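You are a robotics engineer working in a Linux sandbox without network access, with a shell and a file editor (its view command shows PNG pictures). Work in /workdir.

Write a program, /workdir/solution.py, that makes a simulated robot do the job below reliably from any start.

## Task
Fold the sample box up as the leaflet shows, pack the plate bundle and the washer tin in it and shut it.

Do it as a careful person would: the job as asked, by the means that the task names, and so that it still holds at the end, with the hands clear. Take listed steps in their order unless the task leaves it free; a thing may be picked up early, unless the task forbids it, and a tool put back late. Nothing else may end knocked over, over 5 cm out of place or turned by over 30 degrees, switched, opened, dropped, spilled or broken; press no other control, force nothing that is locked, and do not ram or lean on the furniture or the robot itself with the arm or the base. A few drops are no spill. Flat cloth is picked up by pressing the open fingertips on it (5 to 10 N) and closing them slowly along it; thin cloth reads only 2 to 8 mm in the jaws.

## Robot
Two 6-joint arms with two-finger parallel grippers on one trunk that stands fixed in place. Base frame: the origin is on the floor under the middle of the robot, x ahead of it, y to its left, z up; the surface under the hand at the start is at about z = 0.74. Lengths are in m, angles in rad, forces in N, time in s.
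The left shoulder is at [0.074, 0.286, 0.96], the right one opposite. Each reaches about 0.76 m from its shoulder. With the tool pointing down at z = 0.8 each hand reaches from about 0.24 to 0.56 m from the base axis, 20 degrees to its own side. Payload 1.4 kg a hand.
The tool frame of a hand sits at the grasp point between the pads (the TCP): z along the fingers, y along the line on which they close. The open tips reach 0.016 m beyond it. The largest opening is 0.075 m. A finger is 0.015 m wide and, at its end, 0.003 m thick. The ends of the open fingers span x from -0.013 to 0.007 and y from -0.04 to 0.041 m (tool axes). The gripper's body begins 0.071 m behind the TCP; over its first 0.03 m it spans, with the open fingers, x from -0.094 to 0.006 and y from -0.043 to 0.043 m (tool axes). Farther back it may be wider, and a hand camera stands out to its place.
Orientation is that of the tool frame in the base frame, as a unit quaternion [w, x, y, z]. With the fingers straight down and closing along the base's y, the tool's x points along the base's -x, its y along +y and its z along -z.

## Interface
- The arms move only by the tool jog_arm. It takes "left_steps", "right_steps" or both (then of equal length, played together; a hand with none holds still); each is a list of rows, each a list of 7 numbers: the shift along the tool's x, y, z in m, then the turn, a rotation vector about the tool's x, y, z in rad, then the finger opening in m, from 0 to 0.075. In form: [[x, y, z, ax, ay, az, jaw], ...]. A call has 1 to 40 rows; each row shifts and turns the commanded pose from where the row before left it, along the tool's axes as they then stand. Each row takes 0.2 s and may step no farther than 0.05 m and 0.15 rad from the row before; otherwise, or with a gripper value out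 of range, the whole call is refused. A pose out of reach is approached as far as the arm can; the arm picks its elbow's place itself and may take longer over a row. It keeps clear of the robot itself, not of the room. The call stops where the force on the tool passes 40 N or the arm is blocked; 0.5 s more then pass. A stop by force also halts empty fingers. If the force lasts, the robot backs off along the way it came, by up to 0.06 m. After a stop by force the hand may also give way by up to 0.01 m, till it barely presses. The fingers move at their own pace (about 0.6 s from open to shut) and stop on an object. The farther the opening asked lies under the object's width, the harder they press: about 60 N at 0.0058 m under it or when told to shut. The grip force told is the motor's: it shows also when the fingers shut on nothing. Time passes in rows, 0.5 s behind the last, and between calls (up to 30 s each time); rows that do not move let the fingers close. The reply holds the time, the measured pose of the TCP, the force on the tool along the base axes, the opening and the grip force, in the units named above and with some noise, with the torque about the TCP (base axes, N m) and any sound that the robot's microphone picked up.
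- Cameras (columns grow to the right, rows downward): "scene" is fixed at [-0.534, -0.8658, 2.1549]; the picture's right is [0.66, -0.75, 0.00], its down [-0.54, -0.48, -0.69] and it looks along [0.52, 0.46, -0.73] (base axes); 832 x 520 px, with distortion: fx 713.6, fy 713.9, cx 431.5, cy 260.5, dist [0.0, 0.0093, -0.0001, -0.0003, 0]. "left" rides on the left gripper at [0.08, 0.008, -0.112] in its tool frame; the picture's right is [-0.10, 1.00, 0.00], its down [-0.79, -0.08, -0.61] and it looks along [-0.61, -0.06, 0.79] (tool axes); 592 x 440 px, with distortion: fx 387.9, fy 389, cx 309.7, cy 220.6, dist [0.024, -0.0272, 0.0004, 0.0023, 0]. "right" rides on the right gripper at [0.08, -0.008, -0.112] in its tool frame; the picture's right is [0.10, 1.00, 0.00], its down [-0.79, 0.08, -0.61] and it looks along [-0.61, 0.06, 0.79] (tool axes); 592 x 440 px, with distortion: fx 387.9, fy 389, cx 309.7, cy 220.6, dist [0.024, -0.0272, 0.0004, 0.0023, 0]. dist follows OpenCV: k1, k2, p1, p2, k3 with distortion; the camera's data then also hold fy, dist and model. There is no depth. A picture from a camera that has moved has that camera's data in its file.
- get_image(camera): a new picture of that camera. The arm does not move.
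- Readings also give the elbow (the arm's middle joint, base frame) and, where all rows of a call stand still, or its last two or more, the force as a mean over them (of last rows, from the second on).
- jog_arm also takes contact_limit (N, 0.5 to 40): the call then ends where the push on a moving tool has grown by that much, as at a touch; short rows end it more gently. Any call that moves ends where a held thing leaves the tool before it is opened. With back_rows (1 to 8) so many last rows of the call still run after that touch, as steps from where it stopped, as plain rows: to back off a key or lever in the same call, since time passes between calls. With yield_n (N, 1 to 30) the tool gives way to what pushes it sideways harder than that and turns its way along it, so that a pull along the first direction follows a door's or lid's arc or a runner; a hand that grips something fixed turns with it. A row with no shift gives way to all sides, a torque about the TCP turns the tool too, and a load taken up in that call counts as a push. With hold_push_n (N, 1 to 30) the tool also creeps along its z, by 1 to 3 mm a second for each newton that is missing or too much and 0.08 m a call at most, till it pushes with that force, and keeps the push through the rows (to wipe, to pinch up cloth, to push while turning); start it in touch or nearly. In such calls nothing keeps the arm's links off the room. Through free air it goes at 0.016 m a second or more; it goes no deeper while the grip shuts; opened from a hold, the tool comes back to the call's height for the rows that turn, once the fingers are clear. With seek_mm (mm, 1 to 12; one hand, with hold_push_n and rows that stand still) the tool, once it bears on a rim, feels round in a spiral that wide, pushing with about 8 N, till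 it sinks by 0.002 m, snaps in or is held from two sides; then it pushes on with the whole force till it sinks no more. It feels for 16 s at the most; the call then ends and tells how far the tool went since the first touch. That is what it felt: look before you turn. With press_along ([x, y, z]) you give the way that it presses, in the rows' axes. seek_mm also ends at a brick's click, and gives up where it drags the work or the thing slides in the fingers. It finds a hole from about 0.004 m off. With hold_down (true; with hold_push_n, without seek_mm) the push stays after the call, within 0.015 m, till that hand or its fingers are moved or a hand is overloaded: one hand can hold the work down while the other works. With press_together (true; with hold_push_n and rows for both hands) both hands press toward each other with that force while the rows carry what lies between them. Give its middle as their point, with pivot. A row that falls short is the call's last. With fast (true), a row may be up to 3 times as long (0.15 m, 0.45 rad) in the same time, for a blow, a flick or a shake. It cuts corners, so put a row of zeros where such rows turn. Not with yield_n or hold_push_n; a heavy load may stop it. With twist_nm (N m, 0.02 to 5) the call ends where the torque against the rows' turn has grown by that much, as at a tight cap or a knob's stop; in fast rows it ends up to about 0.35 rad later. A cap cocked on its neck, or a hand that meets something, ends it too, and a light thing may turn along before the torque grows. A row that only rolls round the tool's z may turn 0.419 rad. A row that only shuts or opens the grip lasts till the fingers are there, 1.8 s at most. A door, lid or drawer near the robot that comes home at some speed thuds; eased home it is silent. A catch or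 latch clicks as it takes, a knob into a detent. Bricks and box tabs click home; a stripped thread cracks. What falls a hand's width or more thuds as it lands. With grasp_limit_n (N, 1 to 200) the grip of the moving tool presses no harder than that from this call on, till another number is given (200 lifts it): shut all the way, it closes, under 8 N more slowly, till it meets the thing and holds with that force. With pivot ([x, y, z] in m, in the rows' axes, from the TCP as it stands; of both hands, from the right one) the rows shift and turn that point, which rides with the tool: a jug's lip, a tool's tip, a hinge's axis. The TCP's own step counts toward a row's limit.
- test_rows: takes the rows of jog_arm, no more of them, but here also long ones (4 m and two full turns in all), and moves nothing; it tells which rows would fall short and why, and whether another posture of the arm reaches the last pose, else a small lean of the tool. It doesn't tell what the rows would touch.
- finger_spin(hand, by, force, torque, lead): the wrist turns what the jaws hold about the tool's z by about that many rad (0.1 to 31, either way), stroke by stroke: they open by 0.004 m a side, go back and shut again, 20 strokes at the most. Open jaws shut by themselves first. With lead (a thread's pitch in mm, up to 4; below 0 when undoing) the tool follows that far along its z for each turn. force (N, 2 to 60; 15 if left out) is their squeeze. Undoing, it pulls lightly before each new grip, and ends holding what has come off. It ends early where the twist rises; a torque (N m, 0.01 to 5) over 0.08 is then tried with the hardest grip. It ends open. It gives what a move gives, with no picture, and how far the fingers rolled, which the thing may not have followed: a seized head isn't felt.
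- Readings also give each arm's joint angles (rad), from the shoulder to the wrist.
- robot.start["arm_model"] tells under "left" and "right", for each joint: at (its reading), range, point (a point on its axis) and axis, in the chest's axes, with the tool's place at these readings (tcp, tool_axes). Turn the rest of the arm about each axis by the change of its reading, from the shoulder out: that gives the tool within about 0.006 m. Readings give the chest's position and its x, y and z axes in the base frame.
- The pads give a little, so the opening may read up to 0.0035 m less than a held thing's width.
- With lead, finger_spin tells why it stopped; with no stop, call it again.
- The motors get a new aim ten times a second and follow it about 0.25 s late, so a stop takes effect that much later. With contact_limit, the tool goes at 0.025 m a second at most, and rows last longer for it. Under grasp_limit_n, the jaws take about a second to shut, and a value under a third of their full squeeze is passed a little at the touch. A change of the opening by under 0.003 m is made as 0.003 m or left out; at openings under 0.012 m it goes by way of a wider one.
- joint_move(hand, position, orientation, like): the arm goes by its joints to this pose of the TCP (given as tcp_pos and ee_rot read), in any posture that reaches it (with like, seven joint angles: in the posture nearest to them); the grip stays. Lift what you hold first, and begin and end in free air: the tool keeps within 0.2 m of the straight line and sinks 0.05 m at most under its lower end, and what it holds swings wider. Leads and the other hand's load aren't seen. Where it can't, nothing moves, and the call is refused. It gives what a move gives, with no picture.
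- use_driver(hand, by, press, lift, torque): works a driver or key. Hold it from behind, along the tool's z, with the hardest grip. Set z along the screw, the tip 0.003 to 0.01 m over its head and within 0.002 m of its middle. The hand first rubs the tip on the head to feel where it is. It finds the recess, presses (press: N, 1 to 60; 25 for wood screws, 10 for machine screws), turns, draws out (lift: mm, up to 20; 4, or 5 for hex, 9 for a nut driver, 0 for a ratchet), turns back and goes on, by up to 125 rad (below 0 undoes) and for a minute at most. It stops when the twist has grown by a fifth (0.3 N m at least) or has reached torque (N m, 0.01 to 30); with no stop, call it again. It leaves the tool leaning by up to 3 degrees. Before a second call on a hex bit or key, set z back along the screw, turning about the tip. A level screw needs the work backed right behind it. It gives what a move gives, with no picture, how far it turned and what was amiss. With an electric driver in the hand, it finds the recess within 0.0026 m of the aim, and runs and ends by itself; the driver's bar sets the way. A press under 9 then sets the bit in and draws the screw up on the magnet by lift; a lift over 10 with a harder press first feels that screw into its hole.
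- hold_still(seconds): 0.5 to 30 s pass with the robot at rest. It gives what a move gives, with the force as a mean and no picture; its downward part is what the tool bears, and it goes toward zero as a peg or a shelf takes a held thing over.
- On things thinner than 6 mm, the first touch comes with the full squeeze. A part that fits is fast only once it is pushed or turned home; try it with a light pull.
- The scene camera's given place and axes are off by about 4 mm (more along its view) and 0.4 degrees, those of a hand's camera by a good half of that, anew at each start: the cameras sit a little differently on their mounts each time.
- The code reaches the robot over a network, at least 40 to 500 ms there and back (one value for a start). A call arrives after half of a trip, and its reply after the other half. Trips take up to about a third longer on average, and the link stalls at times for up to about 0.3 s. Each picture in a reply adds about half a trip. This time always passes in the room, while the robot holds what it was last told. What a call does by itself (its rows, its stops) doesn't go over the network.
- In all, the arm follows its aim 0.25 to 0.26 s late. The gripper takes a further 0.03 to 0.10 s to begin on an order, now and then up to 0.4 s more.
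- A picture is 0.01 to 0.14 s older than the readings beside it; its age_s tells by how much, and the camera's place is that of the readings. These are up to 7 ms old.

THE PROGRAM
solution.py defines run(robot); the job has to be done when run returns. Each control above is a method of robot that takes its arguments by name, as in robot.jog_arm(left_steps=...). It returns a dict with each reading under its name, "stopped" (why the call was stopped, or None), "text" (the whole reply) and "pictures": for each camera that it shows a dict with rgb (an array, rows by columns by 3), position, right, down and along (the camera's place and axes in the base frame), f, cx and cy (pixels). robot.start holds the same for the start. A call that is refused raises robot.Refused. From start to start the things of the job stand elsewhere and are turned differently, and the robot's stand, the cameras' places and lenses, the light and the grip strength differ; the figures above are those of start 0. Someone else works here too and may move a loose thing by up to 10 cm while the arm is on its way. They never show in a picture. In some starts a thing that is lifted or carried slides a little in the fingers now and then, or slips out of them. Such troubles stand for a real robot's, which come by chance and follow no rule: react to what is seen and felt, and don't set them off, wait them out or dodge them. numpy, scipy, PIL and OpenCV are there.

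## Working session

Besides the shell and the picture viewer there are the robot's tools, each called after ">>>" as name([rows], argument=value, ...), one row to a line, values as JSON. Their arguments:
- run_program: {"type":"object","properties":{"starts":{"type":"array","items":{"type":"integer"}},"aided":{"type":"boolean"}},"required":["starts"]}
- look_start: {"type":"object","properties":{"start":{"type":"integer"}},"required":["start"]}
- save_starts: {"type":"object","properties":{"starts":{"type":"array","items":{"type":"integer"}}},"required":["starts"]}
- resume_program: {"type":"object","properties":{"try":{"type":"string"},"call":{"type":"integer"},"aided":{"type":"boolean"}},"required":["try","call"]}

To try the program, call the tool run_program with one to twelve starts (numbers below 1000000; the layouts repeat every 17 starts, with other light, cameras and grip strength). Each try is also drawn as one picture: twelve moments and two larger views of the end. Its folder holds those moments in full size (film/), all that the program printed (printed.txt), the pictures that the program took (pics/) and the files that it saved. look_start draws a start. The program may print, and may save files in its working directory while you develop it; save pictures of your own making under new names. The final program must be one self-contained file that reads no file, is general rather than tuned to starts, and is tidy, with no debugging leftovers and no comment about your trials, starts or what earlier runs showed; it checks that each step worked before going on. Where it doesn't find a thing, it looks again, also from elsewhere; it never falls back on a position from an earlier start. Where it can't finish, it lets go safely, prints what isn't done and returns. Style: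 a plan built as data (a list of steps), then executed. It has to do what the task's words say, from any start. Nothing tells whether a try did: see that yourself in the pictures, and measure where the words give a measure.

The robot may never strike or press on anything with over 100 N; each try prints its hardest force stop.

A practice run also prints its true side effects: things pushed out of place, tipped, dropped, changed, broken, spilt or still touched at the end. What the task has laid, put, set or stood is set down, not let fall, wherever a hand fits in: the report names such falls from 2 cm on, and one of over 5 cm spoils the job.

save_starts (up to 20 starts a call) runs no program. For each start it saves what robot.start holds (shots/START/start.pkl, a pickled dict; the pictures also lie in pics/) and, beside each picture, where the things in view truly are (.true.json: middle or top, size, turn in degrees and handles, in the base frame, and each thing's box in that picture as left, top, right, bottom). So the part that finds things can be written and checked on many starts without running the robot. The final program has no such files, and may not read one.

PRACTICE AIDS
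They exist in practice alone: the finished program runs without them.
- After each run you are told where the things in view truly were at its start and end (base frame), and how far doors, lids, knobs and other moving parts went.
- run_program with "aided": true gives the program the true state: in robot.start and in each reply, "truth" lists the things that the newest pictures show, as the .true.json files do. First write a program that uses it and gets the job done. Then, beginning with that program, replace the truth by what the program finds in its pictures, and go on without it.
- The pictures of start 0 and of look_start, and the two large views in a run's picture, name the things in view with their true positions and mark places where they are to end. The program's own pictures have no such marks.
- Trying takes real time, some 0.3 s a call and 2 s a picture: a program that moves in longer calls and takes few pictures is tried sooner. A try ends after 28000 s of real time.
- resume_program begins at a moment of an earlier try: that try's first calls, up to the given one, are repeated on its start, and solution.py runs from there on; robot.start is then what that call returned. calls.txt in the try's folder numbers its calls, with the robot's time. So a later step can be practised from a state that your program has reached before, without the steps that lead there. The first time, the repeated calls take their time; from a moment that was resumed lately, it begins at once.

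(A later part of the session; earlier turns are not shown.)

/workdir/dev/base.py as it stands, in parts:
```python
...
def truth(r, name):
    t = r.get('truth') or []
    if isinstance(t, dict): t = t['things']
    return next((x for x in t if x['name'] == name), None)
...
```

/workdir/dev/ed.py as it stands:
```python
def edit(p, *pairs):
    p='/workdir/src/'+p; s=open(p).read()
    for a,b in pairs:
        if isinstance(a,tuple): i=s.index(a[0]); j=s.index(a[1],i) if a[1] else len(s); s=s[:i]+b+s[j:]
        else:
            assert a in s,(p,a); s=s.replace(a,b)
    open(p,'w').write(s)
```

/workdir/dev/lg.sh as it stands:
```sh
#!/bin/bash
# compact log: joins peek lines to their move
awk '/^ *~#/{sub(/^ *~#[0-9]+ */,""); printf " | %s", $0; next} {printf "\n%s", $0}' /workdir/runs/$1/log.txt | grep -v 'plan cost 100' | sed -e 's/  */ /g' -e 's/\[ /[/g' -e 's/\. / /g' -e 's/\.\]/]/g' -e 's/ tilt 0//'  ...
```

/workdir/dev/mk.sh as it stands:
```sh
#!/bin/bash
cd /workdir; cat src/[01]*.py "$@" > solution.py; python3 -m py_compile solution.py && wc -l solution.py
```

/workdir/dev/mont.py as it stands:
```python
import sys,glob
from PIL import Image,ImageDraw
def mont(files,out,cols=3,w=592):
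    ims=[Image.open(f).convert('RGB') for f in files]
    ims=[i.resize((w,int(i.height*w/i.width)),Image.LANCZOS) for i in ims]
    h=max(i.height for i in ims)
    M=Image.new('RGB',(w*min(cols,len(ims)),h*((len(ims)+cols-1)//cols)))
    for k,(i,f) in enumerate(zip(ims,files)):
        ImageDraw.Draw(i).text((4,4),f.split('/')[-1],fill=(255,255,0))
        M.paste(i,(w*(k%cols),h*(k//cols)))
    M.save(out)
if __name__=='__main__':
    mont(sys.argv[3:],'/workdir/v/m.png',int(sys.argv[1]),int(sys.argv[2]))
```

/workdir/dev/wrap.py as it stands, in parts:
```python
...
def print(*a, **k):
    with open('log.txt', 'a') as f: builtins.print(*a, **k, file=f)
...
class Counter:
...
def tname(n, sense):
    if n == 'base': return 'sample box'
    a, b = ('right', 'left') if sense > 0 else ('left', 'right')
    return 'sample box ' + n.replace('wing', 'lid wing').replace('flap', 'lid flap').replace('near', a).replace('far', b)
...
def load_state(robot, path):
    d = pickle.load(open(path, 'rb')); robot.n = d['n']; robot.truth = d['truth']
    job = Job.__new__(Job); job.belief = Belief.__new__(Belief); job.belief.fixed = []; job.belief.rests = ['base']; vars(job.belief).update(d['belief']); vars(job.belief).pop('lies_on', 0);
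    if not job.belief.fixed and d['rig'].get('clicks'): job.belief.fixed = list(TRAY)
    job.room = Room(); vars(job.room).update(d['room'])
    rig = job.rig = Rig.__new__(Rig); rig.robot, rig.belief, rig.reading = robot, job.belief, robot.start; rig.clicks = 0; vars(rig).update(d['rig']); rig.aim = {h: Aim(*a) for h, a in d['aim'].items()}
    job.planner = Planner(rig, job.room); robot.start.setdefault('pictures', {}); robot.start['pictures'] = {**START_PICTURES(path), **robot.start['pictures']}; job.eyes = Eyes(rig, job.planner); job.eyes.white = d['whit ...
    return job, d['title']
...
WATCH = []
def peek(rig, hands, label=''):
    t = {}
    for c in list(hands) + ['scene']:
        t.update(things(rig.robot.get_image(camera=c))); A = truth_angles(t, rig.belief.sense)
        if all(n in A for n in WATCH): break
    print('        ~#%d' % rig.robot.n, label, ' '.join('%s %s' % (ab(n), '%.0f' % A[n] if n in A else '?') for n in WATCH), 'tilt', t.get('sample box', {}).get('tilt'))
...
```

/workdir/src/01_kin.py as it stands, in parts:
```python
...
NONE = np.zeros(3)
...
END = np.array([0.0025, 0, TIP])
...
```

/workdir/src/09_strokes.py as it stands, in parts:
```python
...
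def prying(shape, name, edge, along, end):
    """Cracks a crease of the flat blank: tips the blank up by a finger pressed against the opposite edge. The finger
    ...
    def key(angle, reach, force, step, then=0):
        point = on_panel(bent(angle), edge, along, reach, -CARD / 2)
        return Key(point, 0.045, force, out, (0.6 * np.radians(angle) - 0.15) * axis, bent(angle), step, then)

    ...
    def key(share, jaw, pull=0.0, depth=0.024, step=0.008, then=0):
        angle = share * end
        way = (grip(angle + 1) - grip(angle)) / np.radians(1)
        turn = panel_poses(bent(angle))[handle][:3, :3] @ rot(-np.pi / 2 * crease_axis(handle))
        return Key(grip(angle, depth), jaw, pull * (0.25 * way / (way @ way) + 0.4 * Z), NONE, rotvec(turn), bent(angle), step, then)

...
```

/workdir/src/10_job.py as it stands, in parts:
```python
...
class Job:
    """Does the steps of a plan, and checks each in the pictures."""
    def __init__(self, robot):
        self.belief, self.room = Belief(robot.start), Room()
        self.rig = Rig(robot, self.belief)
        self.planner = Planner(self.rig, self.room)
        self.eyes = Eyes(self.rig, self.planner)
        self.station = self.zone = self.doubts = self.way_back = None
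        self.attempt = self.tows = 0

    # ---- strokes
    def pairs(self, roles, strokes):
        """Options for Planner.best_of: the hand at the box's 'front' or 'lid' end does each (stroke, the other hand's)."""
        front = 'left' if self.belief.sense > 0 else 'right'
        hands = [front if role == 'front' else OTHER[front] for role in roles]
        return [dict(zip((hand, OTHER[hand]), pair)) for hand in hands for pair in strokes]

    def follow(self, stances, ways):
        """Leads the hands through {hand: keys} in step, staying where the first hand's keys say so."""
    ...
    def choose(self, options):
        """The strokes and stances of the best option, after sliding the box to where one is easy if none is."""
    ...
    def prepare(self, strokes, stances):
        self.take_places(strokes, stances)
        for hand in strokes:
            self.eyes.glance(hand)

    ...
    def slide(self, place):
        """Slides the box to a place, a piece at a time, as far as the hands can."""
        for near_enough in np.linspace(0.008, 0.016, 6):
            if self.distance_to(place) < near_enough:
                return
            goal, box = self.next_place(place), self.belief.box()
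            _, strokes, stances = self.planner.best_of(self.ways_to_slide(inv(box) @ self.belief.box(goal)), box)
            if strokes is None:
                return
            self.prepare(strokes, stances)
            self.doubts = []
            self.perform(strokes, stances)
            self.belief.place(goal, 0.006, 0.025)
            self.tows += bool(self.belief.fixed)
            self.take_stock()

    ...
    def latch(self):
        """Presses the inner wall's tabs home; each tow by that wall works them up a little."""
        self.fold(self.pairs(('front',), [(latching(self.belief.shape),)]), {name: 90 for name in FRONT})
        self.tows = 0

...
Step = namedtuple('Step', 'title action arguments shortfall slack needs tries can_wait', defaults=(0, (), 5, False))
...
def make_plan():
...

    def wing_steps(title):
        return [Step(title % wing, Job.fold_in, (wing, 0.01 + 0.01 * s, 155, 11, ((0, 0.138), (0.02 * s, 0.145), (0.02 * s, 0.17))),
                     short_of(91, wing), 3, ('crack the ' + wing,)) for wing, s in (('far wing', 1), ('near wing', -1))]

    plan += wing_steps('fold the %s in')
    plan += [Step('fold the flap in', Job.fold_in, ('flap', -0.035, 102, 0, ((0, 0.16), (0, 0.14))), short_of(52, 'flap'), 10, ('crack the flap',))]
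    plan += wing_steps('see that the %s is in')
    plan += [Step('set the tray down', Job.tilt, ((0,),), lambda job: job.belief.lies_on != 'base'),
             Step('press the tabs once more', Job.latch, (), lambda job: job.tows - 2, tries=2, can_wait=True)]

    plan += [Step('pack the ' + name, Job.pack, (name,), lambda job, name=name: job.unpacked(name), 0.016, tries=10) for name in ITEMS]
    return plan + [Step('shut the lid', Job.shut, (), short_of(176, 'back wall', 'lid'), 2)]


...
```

```bash
cd /workdir/dev; cat > /tmp/e.py <<'EOF'
from ed import edit
edit('10_job.py', ('''        self.attempt = self.tows = 0
''', '''        self.attempt = 0
'''), ('''            self.tows += bool(self.belief.fixed)
''', ''), ('''        """Presses the inner wall's tabs home; each tow by that wall works them up a little."""
''', ''), ('''        self.tows = 0
''', ''), ('''lambda job: job.belief.lies_on != 'base'),
             Step('press the tabs once more', Job.latch, (), lambda job: job.tows - 2, tries=2, can_wait=True)]
''', '''lambda job: job.belief.lies_on != 'base')]
'''))
EOF
PYTHONPATH=$PYTHONPATH:. python3 /tmp/e.py; cd ..; dev/mk.sh dev/wrap.py dev/full.py; sed -n 64,135p src/09_strokes.py; for r in 111_start40 111_start42; do sed -n '/crack the first side attempt 0/,/stand the first/p' runs/$r/log.txt | grep -v " fit " | sed -E 's/ +/ /g' | cut -c1-150; done
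```

```text
2461 solution.py


def prying(shape, name, edge, along, end):
    """Cracks a crease of the flat blank: tips the blank up by a finger pressed against the opposite edge. The finger
    is first pressed on the table and then eased, so that it slides against the edge without leaving the table."""
    axis, out, length = crease_axis(edge), PANELS[edge].out, width(edge)

    def bent(angle):
        return {**shape, name: angle, edge: 0, 'held': name}

    def key(angle, reach, force, step, then=0):
        point = on_panel(bent(angle), edge, along, reach, -CARD / 2)
        return Key(point, 0.045, force, out, (0.6 * np.radians(angle) - 0.15) * axis, bent(angle), step, then)

    def lifting(share, lift, step, then=0):
        outward, onward = panel_ways(bent(share * end), edge)
        return key(share * end, length, -6 * outward + lift * onward, step, then)

    keys = landing(key(0, length + 0.008, -5 * Z, 0.02, FEEL)) + [key(0, length + 0.008, -9 * Z, 0.02)]
    keys += [key(0, length, -down * Z - 6 * out, 0.003) for down in (9, 8, 7, 6, 5, 4, 3, 2, 1)]
    keys += [lifting(0.08, 0.5, 0.003), lifting(0.35, 2, 0.007), lifting(0.7, 2, 0.007), lifting(1, 2, 0.007, 7),
             lifting(0.7, 0.6, 0.012), lifting(0.4, 0, 0.012), key(0.35 * end, length + 0.015, NONE, 0.012)]
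    return (Stroke(keys + [above(keys[-1], 0.05)], *edge_stances(out), (edge, 'base')),
            holding(on_panel(bent(0), name, along, 0.021), name, bent(end), jaw=0.03))


def hoisting(shape, name, handle, along, spot, end):
    """Cracks a crease: tips the box up by a side that stands."""
    def bent(angle):
        return {**shape, name: angle, 'held': name}

    def grip(angle, depth=0.024):
        return on_panel(bent(angle), handle, along, width(handle) - depth)

    def key(share, jaw, pull=0.0, depth=0.024, step=0.008, then=0):
        angle = share * end
        way = (grip(angle + 1) - grip(angle)) / np.radians(1)
        turn = panel_poses(bent(angle))[handle][:3, :3] @ rot(-np.pi / 2 * crease_axis(handle))
        return Key(grip(angle, depth), jaw, pull * (0.25 * way / (way @ way) + 0.4 * Z), NONE, rotvec(turn), bent(angle), step, then)

    keys = [key(0, 0.04, depth=-0.04, step=0.02), key(0, 0.04, step=0.02), key(0, 0.001), key(0, 0.001),
            key(0.35, 0.001, 1), key(0.7, 0.001, 1), key(1, 0.001, 0.7, then=7), key(0.65, 0.001, 0.3), key(0.3, 0.001),
            key(0.3, 0.04), key(0.3, 0.04), key(0.3, 0.04, depth=-0.04, step=0.02)]
    found, costs = stances(PANELS[handle].out)
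    return (Stroke(keys, found, costs + max(38 - end, 0) / 2 + max(42 - end, 0) / 8, (handle,)),
            holding(on_panel(bent(0), name, *spot), name, bent(end), 20, 0.03))


def sweep_keys(bent, name, along, angles, lever, lean, jaws, finger):
    """A finger catches a cracked panel's edge and leads it through these angles. The edge of a narrow wing would jam
    if it had to slide along the finger early on."""
    axis, out, keys = crease_axis(name), PANELS[name].out, []
    caught = np.clip(lever * np.sin(np.radians(angles[0])) - 0.002, 0.006, 0.018)
    depths, first_torque = (([1.1, 1.7], [caught, 0.02]), 0.19) if 'wing' in name else (([0.4, 1], [0.008, 0.0135]), 0.125)
    for angle in angles:
        outward, onward = panel_ways(bent(angle), name)
        rise = np.arctan2(outward[2], outward @ out) % (2 * np.pi)
        tilt = np.interp(rise, [1.6, 2.2], [lean, 0])
        way = -outward if rise + tilt > np.pi / 2 else rot(-tilt * axis) @ -Z
        point = on_panel(bent(angle), name, along, width(name), -CARD / 2) + np.interp(rise, *depths) * way
        push = np.interp(rise, [0.55, 1.1], [max(0.2 / lever, 3.6), 0])
        torque = np.interp(angle, [0, 160], [first_torque, 0.267]) * np.interp(angle / angles[0], [1, 1.7], [0.3, 1])
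        key = Key(np.maximum(point, [-1, -1, 0]), np.interp(angle, *jaws), torque / lever * onward - push * outward, finger * out, -tilt * axis, bent(angle), 0.007)
        if not keys and angle < 40:
            keys = landing(key._replace(point=point * [1, 1, 0] + 0.012 * out, force=-2 * Z, step=0.02, then=FEEL))
            key = key._replace(point=point * [1, 1, 0] + 0.001 * Z, force=-push * out, step=0.005)
        elif not keys:
            beside = key._replace(point=point + 0.012 * out)
            keys = [above(beside, 0.06), above(beside, 0)]
        keys.append(key)
    return keys

=== #66 138s crack the first side attempt 0
 plan cost 1.1 option 2 of 4 {'r': ([-0.05, -0.48, -0.88], [0.09, 0.87, -0.48]), 'l': ([0.11, 0.37, -0.92], [0.26, 0.88, 0.39])} at [404.3 89.7] 1.9s
 plan cost 2.2 option 1 of 4 {'l': ([-0.03, 0.29, -0.96], [-0.1, 0.95, 0.3]), 'r': ([-0.29, -0.48, -0.83], [0.43, 0.71, -0.56])} at [404.3 89.7] 2.0s
 plan cost 1.1 option 2 of 4 {'r': ([-0.05, -0.48, -0.88], [0.09, 0.87, -0.48]), 'l': ([0.11, 0.37, -0.92], [0.26, 0.88, 0.39])} at [404.3 89.7] 1.8s
 #71 l aim [-107.5 -0. 6.1] miss [1.2 1.8 0.5] F [-1. 0.4 19.7] w30.0
 #72 r aim [149.8 0. 1. ] miss [ 1.6 -1.8 2. ] F [0.9 1.7 8.4] w44.8
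 #74 r aim [ 73.2 0. 167.5] miss [-44.3 5.8 -17.4] F [ 2.3 2.4 -0.6] w45.1
 #76 r aim [147.7 0. 120.5] miss [-1.7 1.7 -3.1] F [-0.1 1.4 -0.9] w45.1
 #77 l aim [-107.5 -0. 76.1] miss [ 0.2 1.9 -0.8] F [ 0.8 1. -0.1] w30.0
 #80 190s cpu25 base [403.9 89.7 178.7] err None tilt None
 
=== #80 190s crack the first side attempt 1
 plan cost 1.4 option 3 of 4 {'r': ([0.06, -0.64, -0.76], [-0.08, 0.76, -0.64]), 'l': ([0.08, 0.28, -0.96], [0.27, 0.92, 0.3])} at [403.9 89.7] 1.9s
 plan cost 2.8 option 1 of 4 {'l': ([-0.03, 0.29, -0.96], [-0.1, 0.95, 0.3]), 'r': ([0.0, -0.64, -0.76], [0.0, 0.76, -0.64])} at [403.9 89.7] 2.2s
 plan cost 1.8 option 3 of 4 {'r': ([0.0, -0.64, -0.76], [0.0, 0.76, -0.64]), 'l': ([0.08, 0.28, -0.96], [0.27, 0.92, 0.3])} at [403.9 89.7] 1.9s
 #84 l aim [-107.5 -30. 5.4] miss [ 0.8 2.3 -0.2] F [-0.5 0.6 21.6] w30.0
 #85 r aim [149.8 -30. 1.3] miss [2.9 0.2 3.2] F [0.4 2.9 8.7] w44.8
 #87 r aim [ 64.4 -30. 177.3] miss [ -2.4 6.4 -10.6] F [5.6 0.9 1.8] w45.4
 #89 r aim [146.4 -30. 126.3] miss [-2.3 0.2 -3.4] F [0.7 0.6 0. ] w45.1
 #90 l aim [-107.5 -30. 75.4] miss [-0.6 3.1 0.6] F [-1.4 0.5 -1.4] w30.0
 #93 242s cpu33 base [406.7 91.4 177.1] err None tilt None
 flap 2 fs 16
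=== #93 242s stand the first side up attempt 0
=== #53 113s crack the first side attempt 0
 plan cost 1.3 option 2 of 4 {'r': ([-0.05, -0.48, -0.88], [0.09, 0.87, -0.48]), 'l': ([0.08, 0.28, -0.96], [0.27, 0.92, 0.3])} at [394.3 99.4] 1.7s
 plan cost 1.7 option 0 of 4 {'l': ([0.0, 0.3, -0.96], [0.0, 0.96, 0.3]), 'r': ([-0.16, -0.54, -0.83], [0.23, 0.79, -0.56])} at [394.3 99.4] 2.6s
 plan cost 1.3 option 2 of 4 {'r': ([-0.05, -0.48, -0.88], [0.09, 0.87, -0.48]), 'l': ([0.08, 0.28, -0.96], [0.27, 0.92, 0.3])} at [394.3 99.4] 1.7s
 #58 l aim [-107.5 0. 5.4] miss [1.6 1.9 0.1] F [ 0. -0.4 22.1] w30.0
 #59 r aim [149.8 0. 1. ] miss [-0.4 -1.7 3.5] F [-1. -0.4 8.7] w45.0
 #61 r aim [ 73.2 0. 169. ] miss [-44.1 6.3 -14.8] F [ 3.1 2.2 -0.4] w45.0
 #63 r aim [147.7 0. 122. ] miss [-3.4 2.6 -0.6] F [-1. 0.5 -1.3] w45.0
 #64 l aim [-107.5 0. 75.4] miss [0.9 1.5 0. ] F [ 0. -0.1 -0.5] w30.0
 #67 166s cpu22 base [395.1 99.4 179.2] err None tilt None
 
=== #67 166s crack the first side attempt 1
 plan cost 1.8 option 3 of 4 {'r': ([0.0, -0.64, -0.76], [0.0, 0.76, -0.64]), 'l': ([0.06, 0.19, -0.98], [0.27, 0.94, 0.2])} at [395.1 99.4] 2.0s
 plan cost 2.6 option 0 of 4 {'l': ([0.0, 0.3, -0.96], [0.0, 0.96, 0.3]), 'r': ([-0.18, -0.62, -0.76], [0.21, 0.73, -0.64])} at [395.1 99.4] 2.5s
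 plan cost 2.0 option 2 of 4 {'r': ([-0.06, -0.56, -0.83], [0.08, 0.82, -0.56]), 'l': ([0.08, 0.28, -0.96], [0.27, 0.92, 0.3])} at [395.1 99.4] 2.0s
 #71 l aim [-107.5 -0. 5.4] miss [2.2 2.8 0.6] F [-1.1 1.3 21.3] w30.0
 #72 r aim [149.8 0. 1.1] miss [-0.6 -0.6 3.4] F [ 0.4 2.7 11.1] w45.0
 #74 r aim [ 64.4 0. 177.3] miss [-43.1 9.2 -18.1] F [ 1.2 1.6 -0.3] w45.0
 #76 r aim [146.4 0. 126.4] miss [-3.6 0.8 -1.2] F [ 0.4 -0.3 0. ] w45.0
 #77 l aim [-107.5 -0. 75.4] miss [1.6 1.9 0.4] F [ 0.6 0. -1.5] w30.0
 #80 219s cpu30 base [395.2 99. 179.3] err None tilt None
 
=== #80 219s crack the first side attempt 2
 plan cost 2.2 option 2 of 4 {'r': ([0.0, -0.64, -0.76], [0.0, 0.76, -0.64]), 'l': ([0.06, 0.19, -0.98], [0.27, 0.94, 0.2])} at [395.2 99. ] 1.6s
 plan cost 2.6 option 1 of 4 {'l': ([0.0, 0.3, -0.96], [0.0, 0.96, 0.3]), 'r': ([-0.18, -0.62, -0.76], [0.21, 0.73, -0.64])} at [395.2 99. ] 1.9s
 plan cost 2.0 option 2 of 4 {'r': ([0.06, -0.64, -0.76], [-0.08, 0.76, -0.64]), 'l': ([0.06, 0.19, -0.98], [0.27, 0.94, 0.2])} at [395.2 99. ] 1.9s
 #84 l aim [-107.5 -0. 4.6] miss [ 2.7 1.5 -0.5] F [ 0.2 0.8 24.3] w30.0
 #85 r aim [149.8 -0. 1.3] miss [0.1 0.2 3.4] F [0.1 0.7 9.7] w45.0
 #87 r aim [ 55.2 -0. 185.1] miss [-33.3 13.6 -21.3] F [ 2.9 1.8 -0.8] w45.0
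 #89 r aim [145.1 -0. 130.7] miss [-4.8 4.9 -3.1] F [ 1.1 0.8 -0.2] w45.0
 #90 l aim [-107.5 -0. 74.6] miss [ 1. 1.2 -2.7] F [ 0.4 -0.3 -0.8] w30.0
 #93 270s cpu37 base [395.1 98.9 179.3] err None tilt None
 fs 9
=== #93 270s stand the first side up attempt 0
```

```bash
cd /workdir; cat dev/pry.py; cat dev/pry2.sh; sed -i 's/150\\\.8/1[45][09]\\.8/; s/150\.8/1[45][09].8/' dev/pry.py; python3 dev/pry.py 105 | tail -30
```

```text
import glob,re,sys
num=lambda s:[float(x) for x in re.findall(r'-?\d+\.?\d*',s)]
for f in sorted(glob.glob('/workdir/runs/*/log.txt')):
    if int(f.split('/')[3][:3])<int(sys.argv[1]): continue
    t=open(f).read()
    for m in re.finditer(r'=== [^\n]*crack the (?:far|first) side attempt (\d)\n(.*?)(?====|END)',t,re.S):
        b=m.group(2); pl=[l for l in b.split('\n') if 'plan cost' in l and 'of 4' in l and '{' in l]
        L=[l for l in b.split('\n') if ' aim ' in l]
        k=[i for i,l in enumerate(L) if abs(abs(num(l.split('aim')[1])[0])-150.8)<0.2 and num(l.split('aim')[1])[2]<10]
        if not pl or not k or len(L)<k[0]+3 or '~#' in b: continue
        v=[num(l.split('aim')[1]) for l in L[k[0]:k[0]+3]]; st=num(pl[-1].split('{')[1]); a=re.findall(r'\b[fn]s -?\d+\((-?\d+)',b)
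        print(f.split('/')[3].replace('_start','/'),m.group(1),pl[-1].split('{')[1][1],'%d'%v[0][1],'xz%+.2f'%st[5],'feel z%+.1f F%.0f'%(v[0][5],v[0][8]),'push x%+.0f y%+.0f z%+.1f Fz%+.0f'%(v[1][3],v[1][4],v[1][5],v[1][8]),'top x%+.0f'%v[2][3],'SLIP' if abs(v[2][3])>20 else '',a[-1] if a else 0)
W=150 dev/lg.sh $1 | grep -v "^ fit" | grep "===\|aim \[1[345]\|aim \[1[23][0-9.]* -*[0-9.]* [4-9][0-9]\|plan cost\|failed\|!!\| fs " | grep -v "\] miss.*nothing" | sed -E "s/=== #[0-9]+ crack the first side attempt 0/\nOLD/; s/=== #[0-9]+ crack the first side attempt 1/\nNEW/; s/plan cost.*\{'[lr]': \(\[[^]]*\], \[[^,]*, [^,]*, ([^]]*)\].*'[lr]'.*/xz \1/; s/#[0-9]+ [lr] aim//; s/ w[0-9.]*$//" | awk '/^(OLD|NEW)/{printf "\n"} {printf "%s |", $0}' | tr -s ' ' | cut -c1-230  File "/workdir/dev/pry.py", line 9
    k=[i for i,l in enumerate(L) if abs(abs(num(l.split('aim')[1])[0])-1[45][09].8)<0.2 and num(l.split('aim')[1])[2]<10]
                                                                             ^
SyntaxError: leading zeros in decimal integer literals are not permitted; use an 0o prefix for octal integers
```

```bash
cd /workdir; cat > dev/pry.py <<'EOF'
import glob,re,sys
num=lambda s:[float(x) for x in re.findall(r'-?\d+\.?\d*',s)]
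for f in sorted(glob.glob('/workdir/runs/*/log.txt')):
    if int(f.split('/')[3][:3])<int(sys.argv[1]): continue
    t=open(f).read()
    for m in re.finditer(r'=== [^\n]*crack the (?:far|first) side attempt (\d)\n(.*?)(?====|END)',t,re.S):
        b=m.group(2); pl=[l for l in b.split('\n') if 'plan cost' in l and 'of 4' in l and '{' in l]
        L=[l for l in b.split('\n') if ' aim ' in l]
        k=[i for i,l in enumerate(L) if abs(abs(num(l.split('aim')[1])[0])-149.8)<0.2 and num(l.split('aim')[1])[2]<10]
        if not pl or not k or len(L)<k[0]+2 or '~#' in b: continue
        v=[num(l.split('aim')[1]) for l in L[k[0]:k[0]+2]]; st=num(pl[-1].split('{')[1]); a=re.findall(r'\b[fn]s (-?\d+)',b)
        print(f.split('/')[3].replace('_start','/'),m.group(1),pl[-1].split('{')[1][1],'%d'%v[0][1],'z',st[:3],'xz%+.2f'%st[5],'feel z%+.1f F%.0f'%(v[0][5],v[0][8]),'top x%+.0f y%+.0f z%+.0f'%tuple(v[1][3:6]),'SLIP' if abs(v[1][3])>20 else '',a[-1] if a else 0)
EOF
python3 dev/pry.py 105
```

```text
111/37 0 l -30 z [0.0, -0.64, -0.76] xz-0.64 feel z+2.7 F10 top x-3 y+4 z-6  15
111/40 0 r 0 z [-0.05, -0.48, -0.88] xz-0.48 feel z+2.0 F8 top x-44 y+6 z-17 SLIP 0
111/40 1 r -30 z [0.0, -0.64, -0.76] xz-0.64 feel z+3.2 F9 top x-2 y+6 z-11  16
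111/42 0 r 0 z [-0.05, -0.48, -0.88] xz-0.48 feel z+3.5 F9 top x-44 y+6 z-15 SLIP 0
111/42 1 r 0 z [-0.06, -0.56, -0.83] xz-0.56 feel z+3.4 F11 top x-43 y+9 z-18 SLIP 0
111/42 2 r 0 z [0.06, -0.64, -0.76] xz-0.64 feel z+3.4 F10 top x-33 y+14 z-21 SLIP 9
111/45 0 l 0 z [0.0, 0.64, -0.76] xz-0.64 feel z+1.7 F7 top x+4 y+3 z+1  17
111/55 0 l 0 z [-0.06, 0.64, -0.76] xz-0.64 feel z+0.6 F6 top x+1 y+1 z-1  17
111/61 0 l 0 z [0.0, 0.3, -0.96] xz+0.30 feel z+0.1 F6 top x+2 y-1 z+2  18
111/66 1 l -30 z [-0.06, -0.64, -0.76] xz-0.64 feel z+2.8 F7 top x+31 y+3 z-22 SLIP 22
111/83 0 l -30 z [-0.06, -0.64, -0.76] xz-0.64 feel z+2.6 F8 top x-1 y+0 z-2  35
```

```bash
cd /workdir; cat > dev/x.py <<'EOF'
def run(robot):
    job, _ = load_state(Counter(robot), '/workdir/runs/111_start42/state0053.pkl')
    WATCH[:] = ['far side', 'near side']
    options = job.pairs(('front', 'lid'), [prying(job.belief.shape, 'far side', 'near side', along, 46) for along in (0, -0.03)])
    strokes, stances = job.choose(options)
    (hand, stroke), (other, hold) = strokes.items()
    job.prepare(strokes, stances)
    job.follow(stances, {other: hold.keys})
    n = len(stroke.keys)
    for upto in (n - 8, n - 7, n - 6, n - 5):
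        print('=== upto', upto - n)
        job.follow(stances, {hand: stroke.keys[:upto]})
        peek(job.rig, [hand, other])
        print(job.rig.robot.truth.get(tname('near side', job.belief.sense), {}).get('centre'))
        k = stroke.keys
        back = [key._replace(then=0) for key in k[n - 8:upto - 1][::-1]] + [k[n - 9]._replace(force=NONE, point=k[n - 9].point + [0.012, 0, 0.004]), k[0]]
        job.follow(stances, {hand: back})
EOF
dev/mk.sh dev/wrap.py dev/x.py; sed -n 1,62p src/09_strokes.py; sed -n 1,30p src/02_body.py
```

```text
2477 solution.py


# ---------------------------------------------------------------- strokes
# A crease holds about 0.2 N m and springs back to six tenths of how far it was bent, so each is overfolded and held.
# No finger gets under a flat panel, so each is first cracked: held down while the rest of the blank is tipped up.

LEANS = np.arange(-0.7, 0.75, 0.1)
SLOW = 0.0035
HEEL = np.array([-0.094, 0, -0.071])
WALL = 0.0096


def on_panel(shape, name, along, out, depth=0.0):
    """A point of a panel, given from its crease's middle: along +x or +y, outward, and toward the inner face."""
    panel = PANELS[name]
    return apply(panel_poses(shape)[name], panel.hinge + along * np.abs(crease_axis(name)) + out * panel.out + depth * Z)


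def panel_ways(shape, name):
    """The way toward a panel's far edge, and the way it moves when folded on."""
    R = panel_poses(shape)[name][:3, :3]
    return R @ PANELS[name].out, R @ Z


def stances(closing, leans=LEANS, swivels=(0,), cants=(0,)):
    """Tool orientations that close along a level way: leaning in the fingers' plane, swivelled about the
    upright and canted sideways, each either way round, with how far they are from upright."""
    way, lean, swivel, cant = grid((1, -1), leans, swivels, cants).T[..., None]
    found = rot(swivel * Z) @ frame(-Z + 0 * way, np.cross(Z, closing) * way) @ rot(lean * Y) @ rot(cant * X)
    return found, (0.5 * lean ** 2 + 2 * cant ** 2 + 8 * swivel ** 2 * (np.ptp(swivels) < 1))[:, 0]


def edge_stances(out):
    found, costs = stances(out, swivels=(-0.1, 0, 0.1))
    return found, costs + 30 * np.maximum(0, found[:, 2, 0] - 0.35)


def any_stances():
    return stances(X, swivels=np.arange(0, 3.1, 0.26))


def above(key, height):
    return key._replace(point=key.point + height * Z, force=NONE, step=0.02, then=0)


def landing(key, height=0.07):
    """Keys that set the fingers down gently at a key."""
    return [above(key, height), above(key, 0.01), key._replace(force=NONE, step=SLOW, then=0), key]


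def holding(point, panel, shape, force=22, jaw=0.05):
    """Presses a panel on the table with the open fingers, while the box takes this shape."""
    keys = landing(Key(np.r_[point[:2], CARD], jaw, -force * Z))
    return Stroke(keys[:-1] + [keys[-1]._replace(shape=shape)], *any_stances(), (panel,), [keys[2], keys[0]])


def pinching(shape, wall, along, force):
    """Pinches a wall, sets it upright and presses the box down by it."""
    upright, thick, wide = {**shape, wall: 90}, *((WALL, 0.04) if wall == 'front wall' else (CARD, 0.06))
    key = Key(on_panel(upright, wall, along, width(wall) - 0.022, (thick - CARD) / 2), wide)
    shut = key._replace(jaw=thick - 0.002, shape=upright)
    keys = [above(key, 0.065), key, key._replace(jaw=0.03), key._replace(jaw=0.018), shut, shut, shut._replace(force=-force * Z)]


# ---------------------------------------------------------------- the robot's shape, as balls (x, y, z, radius)

def row_of_balls(a, b, r0, r1, n):
    return np.linspace(np.r_[a, r0], np.r_[b, r1], n)


UPPER_ARM = row_of_balls([0, 0, 0.09], [0, 0, 0.264], 0.042, 0.042, 5)
FOREARM = np.vstack([row_of_balls([0, 0, 0.01], [0.05, 0, 0.06], 0.045, 0.04, 3),
                     row_of_balls([0.09, 0, 0.06], [0.245, 0, 0.06], 0.033, 0.038, 6)])
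GUARDED_FOREARM = FOREARM + [0, 0, 0, 0.012]
WRIST = np.array([[0.025, 0, 0.04, 0.035], [0.074, 0, 0.055, 0.036], [0.074, 0, 0.075, 0.036]])
PALM = np.vstack([row_of_balls([-0.044, 0, -0.185], [-0.044, 0, -0.115], 0.034, 0.034, 4),
                  row_of_balls([0.005, 0, -0.124], [0.065, 0, -0.122], 0.009, 0.009, 5), [[0.088, 0, -0.122, 0.018]]]
                 + [row_of_balls([-0.082, y, -0.085], [-0.006, y, -0.085], 0.016, 0.016, 4) for y in (-0.03, 0, 0.03)])
FINGER = np.vstack([row_of_balls([0.003, 0.002, 0.013], [0.0, 0.008, -0.064], 0.003, 0.009, 9),
                    row_of_balls([-0.004, 0.002, 0.013], [-0.036, 0.005, -0.032], 0.003, 0.006, 7),
                    row_of_balls([-0.048, 0.007, -0.046], [-0.086, 0.008, -0.062], 0.007, 0.009, 4), [[-0.025, 0.007, -0.055, 0.01]]])


def as_balls(points, radius=0.0):
    return np.concatenate([points, np.full(points.shape[:-1] + (1,), radius)], -1)


def placed(T, balls):
    P = apply(T, balls[:, :3])
    return np.concatenate([P, np.broadcast_to(balls[:, 3:], P.shape[:-1] + (1,))], -1)
```

>>> resume_program(try="111_start42", call=53, aided=true)

```text
start 42: the program ran to its end; ended at 182 s after 21 calls; force stops 0; side effects: sample box left side is still touched; picture: runs/118_start42/film.png
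truly, at the start (base frame, m): sample box middle [0.358, 0.105, 0.741], turned 162.0 degrees; plate bundle middle [0.372, -0.386, 0.748], turned 29.0 degrees; sample box inside top [0.358, 0.103, 0.743], turned 162.0 degrees; washer tin middle [0.518, -0.299, 0.748], turned -108.0 degrees; sample box back wall middle [0.324, 0.001, 0.741], turned to -0.0 degrees (shut 90.0, open 0.0); sample box right side middle [0.249, 0.14, 0.741], turned to -0.0 degrees (shut 90.0, open 0.0); sample box right back ear middle [0.216, 0.038, 0.741], turned to 0.0 degrees (shut 90.0, open 0.0); sample box front wall middle [0.392, 0.209, 0.741], turned to -0.0 degrees (shut 90.0, open 0.0); sample box left side middle [0.467, 0.069, 0.741], turned to -0.0 degrees (shut 90.0, open 0.0); sample box left back ear middle [0.433, -0.033, 0.741], turned to 0.0 degrees (shut 90.0, open 0.0); sample box right front ear middle [0.283, 0.242, 0.741], turned to -0.0 degrees (shut 90.0, open 0.0); sample box wall top middle [0.401, 0.238, 0.741], turned to -0.0 degrees (shut 90.0, open 0.0); sample box lid middle [0.292, -0.098, 0.741], turned to -0.0 degrees (shut 90.0, open 0.0); sample box left front ear middle [0.5, 0.172, 0.741], turned to -0.0 degrees (shut 90.0, open 0.0); sample box inner wall middle [0.411, 0.267, 0.741], turned to -0.0 degrees (shut 90.0, open 0.0); sample box right lid wing middle [0.193, -0.069, 0.741], turned to 0.0 degrees (shut 90.0, open 0.0)
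truly, at the end (base frame, m): sample box middle [0.398, 0.107, 0.742], turned -180.0 degrees; plate bundle middle [0.372, -0.386, 0.748], turned 29.0 degrees; sample box inside top [0.398, 0.105, 0.743], turned -180.0 degrees; sample box left side middle [0.512, 0.108, 0.741], turned to -0.0 degrees (shut 90.0, open 0.0); sample box right side middle [0.284, 0.106, 0.742], turned to -0.1 degrees (shut 90.0, open 0.0); sample box left front ear middle [0.511, 0.215, 0.742], turned to 0.1 degrees (shut 90.0, open 0.0); sample box left back ear middle [0.513, 0.0, 0.742], turned to 0.2 degrees (shut 90.0, open 0.0); sample box right front ear middle [0.283, 0.213, 0.742], turned to 0.0 degrees (shut 90.0, open 0.0); sample box front wall middle [0.397, 0.216, 0.742], turned to 0.0 degrees (shut 90.0, open 0.0); sample box back wall middle [0.399, -0.003, 0.742], turned to 0.0 degrees (shut 90.0, open 0.0); sample box wall top middle [0.397, 0.247, 0.742], turned to 0.0 degrees (shut 90.0, open 0.0); sample box inner wall middle [0.397, 0.277, 0.742], turned to -0.0 degrees (shut 90.0, open 0.0); sample box left lid wing middle [0.503, -0.109, 0.742], turned to 0.4 degrees (shut 90.0, open 0.0); sample box lid middle [0.399, -0.107, 0.742], turned to -0.0 degrees (shut 90.0, open 0.0); folding leaflet middle [0.729, -0.04, 0.873], turned -104.0 degrees; folded work shirt middle [0.44, 0.496, 0.769], turned -89.0 degrees
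truly, parts that move: sample box back wall turns from 90 (shut) to 0 (open) degrees: -0 at the start, -0 to -0 on the way, 0 at the end; sample box right side turns from 90 (shut) to 0 (open) degrees: -0 at the start, -0.1 to 0.2 on the way, -0.1 at the end; sample box right back ear turns from 90 (shut) to 0 (open) degrees: 0 at the start, 0 to 0.2 on the way, 0.1 at the end; sample box front wall turns from 90 (shut) to 0 (open) degrees: -0 at the start, -0 to -0 on the way, 0 at the end; sample box left side turns from 90 (shut) to 0 (open) degrees: -0 at the start, -0 to 0.2 on the way, -0 at the end; sample box left back ear turns from 90 (shut) to 0 (open) degrees: 0 at the start, 0 to 0.2 on the way, 0.2 at the end; sample box right front ear turns from 90 (shut) to 0 (open) degrees: -0 at the start, -0 to -0 on the way, 0 at the end; sample box wall top turns from 90 (shut) to 0 (open) degrees: -0 at the start, -0 to -0 on the way, 0 at the end
```

```bash
cd /workdir; grep -v " fit " runs/118_start42/log.txt | sed -E 's/ +/ /g' | cut -c1-130; python3 dev/mont.py 4 480 $(ls runs/118_start42/pics/*_right.png | tail -4)
```

```text
 plan cost 1.3 option 2 of 4 {'r': ([-0.05, -0.48, -0.88], [0.09, 0.87, -0.48]), 'l': ([0.08, 0.28, -0.96], [0.27, 0.92, 0.3])} at
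 #58 l aim [-107.5 0. 5.4] miss [2.1 1.8 0. ] F [-0.4 1.9 21.5] w30.0
=== upto -8
 #59 r aim [149.8 0. 1. ] miss [ 0.4 -1.3 3.1] F [0.5 0.7 9.8] w45.0
 #60 r aim [141.8 0. 4.1] miss [-1.1 7. -0.5] F [5.1 0.8 0. ] w45.6
 ~#61 fs -0 ns 0 tilt 0
[0.283, 0.106, 0.742]
 #62 r aim [149.8 0. 71. ] miss [-0.9 1.4 -0.5] F [-0.2 1.4 -0.3] w45.0
=== upto -7
 #63 r aim [149.8 0. 1. ] miss [-0.7 -0.7 3.1] F [-0. 2.3 9.5] w45.0
 #64 r aim [141.4 0. 18.7] miss [-38.3 -1.5 9. ] F [0.2 0. 0.2] w45.0
 ~#65 fs -0 ns -0 tilt 0
[0.283, 0.106, 0.742]
 #66 r aim [149.8 0. 71. ] miss [-2.3 -1.2 0.2] F [-0.3 0.4 -0.8] w45.0
=== upto -6
 #67 r aim [149.8 0. 1. ] miss [ 0. -0.2 3. ] F [1.3 2. 7.9] w45.0
 #68 r aim [133.3 0. 67.4] miss [-51.5 -6.5 12.4] F [-0. 0.8 0. ] w45.0
 ~#69 fs -0 ns -0 tilt 0
[0.284, 0.106, 0.742]
 #70 r aim [149.8 0. 71. ] miss [-3.2 -0.2 -0.6] F [-0.5 -0.8 -0.7] w45.0
=== upto -5
 #71 r aim [149.8 0. 1. ] miss [-1.1 -1.9 3.2] F [-0. 0.1 8.6] w45.0
 #72 r aim [107.5 0. 126. ] miss [-50. 0.9 -2. ] F [ 1.6 2.1 -0.5] w45.0
 ~#73 fs -0 ns -0 tilt 0
[0.284, 0.106, 0.742]
 #74 r aim [149.8 0. 71. ] miss [-2.3 -0.7 0.3] F [0.1 0.4 0. ] w45.0
```

View /workdir/v/m.png

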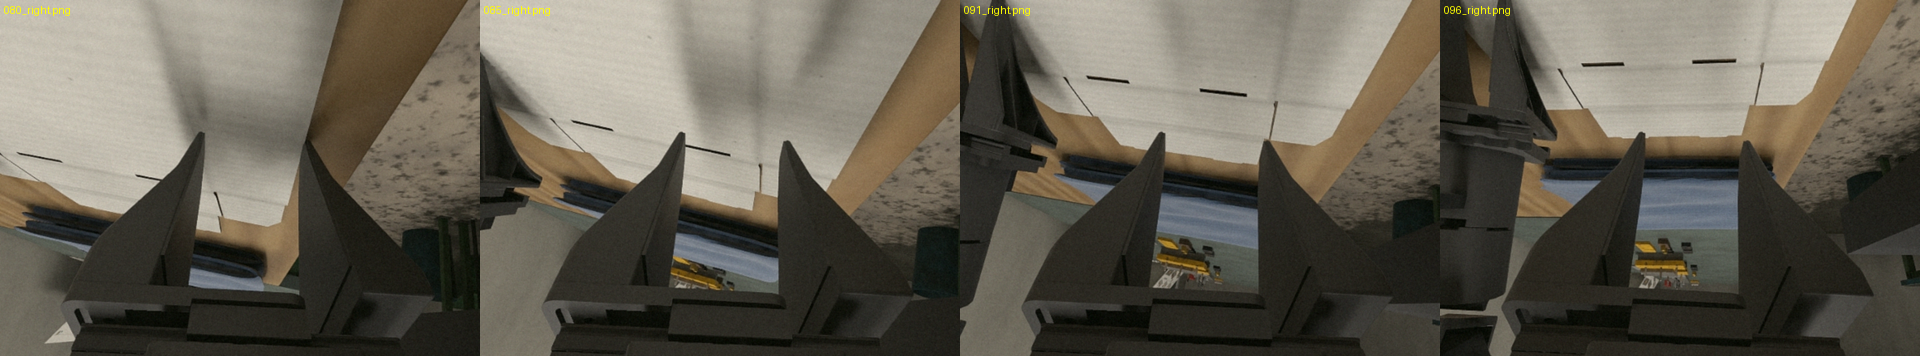

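```bash
cd /workdir; ls; ls dev src; cat dev/mk.sh; wc -l src/*
```

```text
__pycache__
dev
geo.py
kin_probe.py
pics
runs
shots
show.py
solution.py
src
src_v1
start0
v
dev:
b2.sh
base.py
bench.py
blank.py
body.py
calib.py
camlib.py
card.py
dry.py
e27.py
e28.py
e29.py
e30.py
e31.py
e32.py
e33.py
e34.py
e35.py
e36.py
ed.py
ends.py
fake.py
fitk.py
flat.py
fold.py
full.py
kin.py
last.sh
lg.py
lg.sh
mk.sh
mont.py
o1.py
off.py
off1.py
off2.py
old
ops.py
ov.py
pack.py
par.sh
pb.py
pb2.py
plan.py
pry.py
pry2.sh
r1.py
r2.py
rep.py
rig.py
scan.py
sh.py
sh2.py
shutchk.py
sm.sh
st.py
t1.py
t2.py
t3.py
t4.py
t5.py
t6.py
t7.py
t8.py
t9.py
tips.py
w.sh
why.py
why2.py
wrap.py
x.py
x0.py
xp.py

src:
01_kin.py
02_body.py
03_card.py
04_belief.py
05_sight.py
06_rig.py
07_plan.py
08_eyes.py
09_strokes.py
10_job.py
#!/bin/bash
cd /workdir; cat src/[01]*.py "$@" > solution.py; python3 -m py_compile solution.py && wc -l solution.py
   150 src/01_kin.py
    57 src/02_body.py
   116 src/03_card.py
   129 src/04_belief.py
   317 src/05_sight.py
   159 src/06_rig.py
   271 src/07_plan.py
   245 src/08_eyes.py
   334 src/09_strokes.py
   525 src/10_job.py
  2303 total
```

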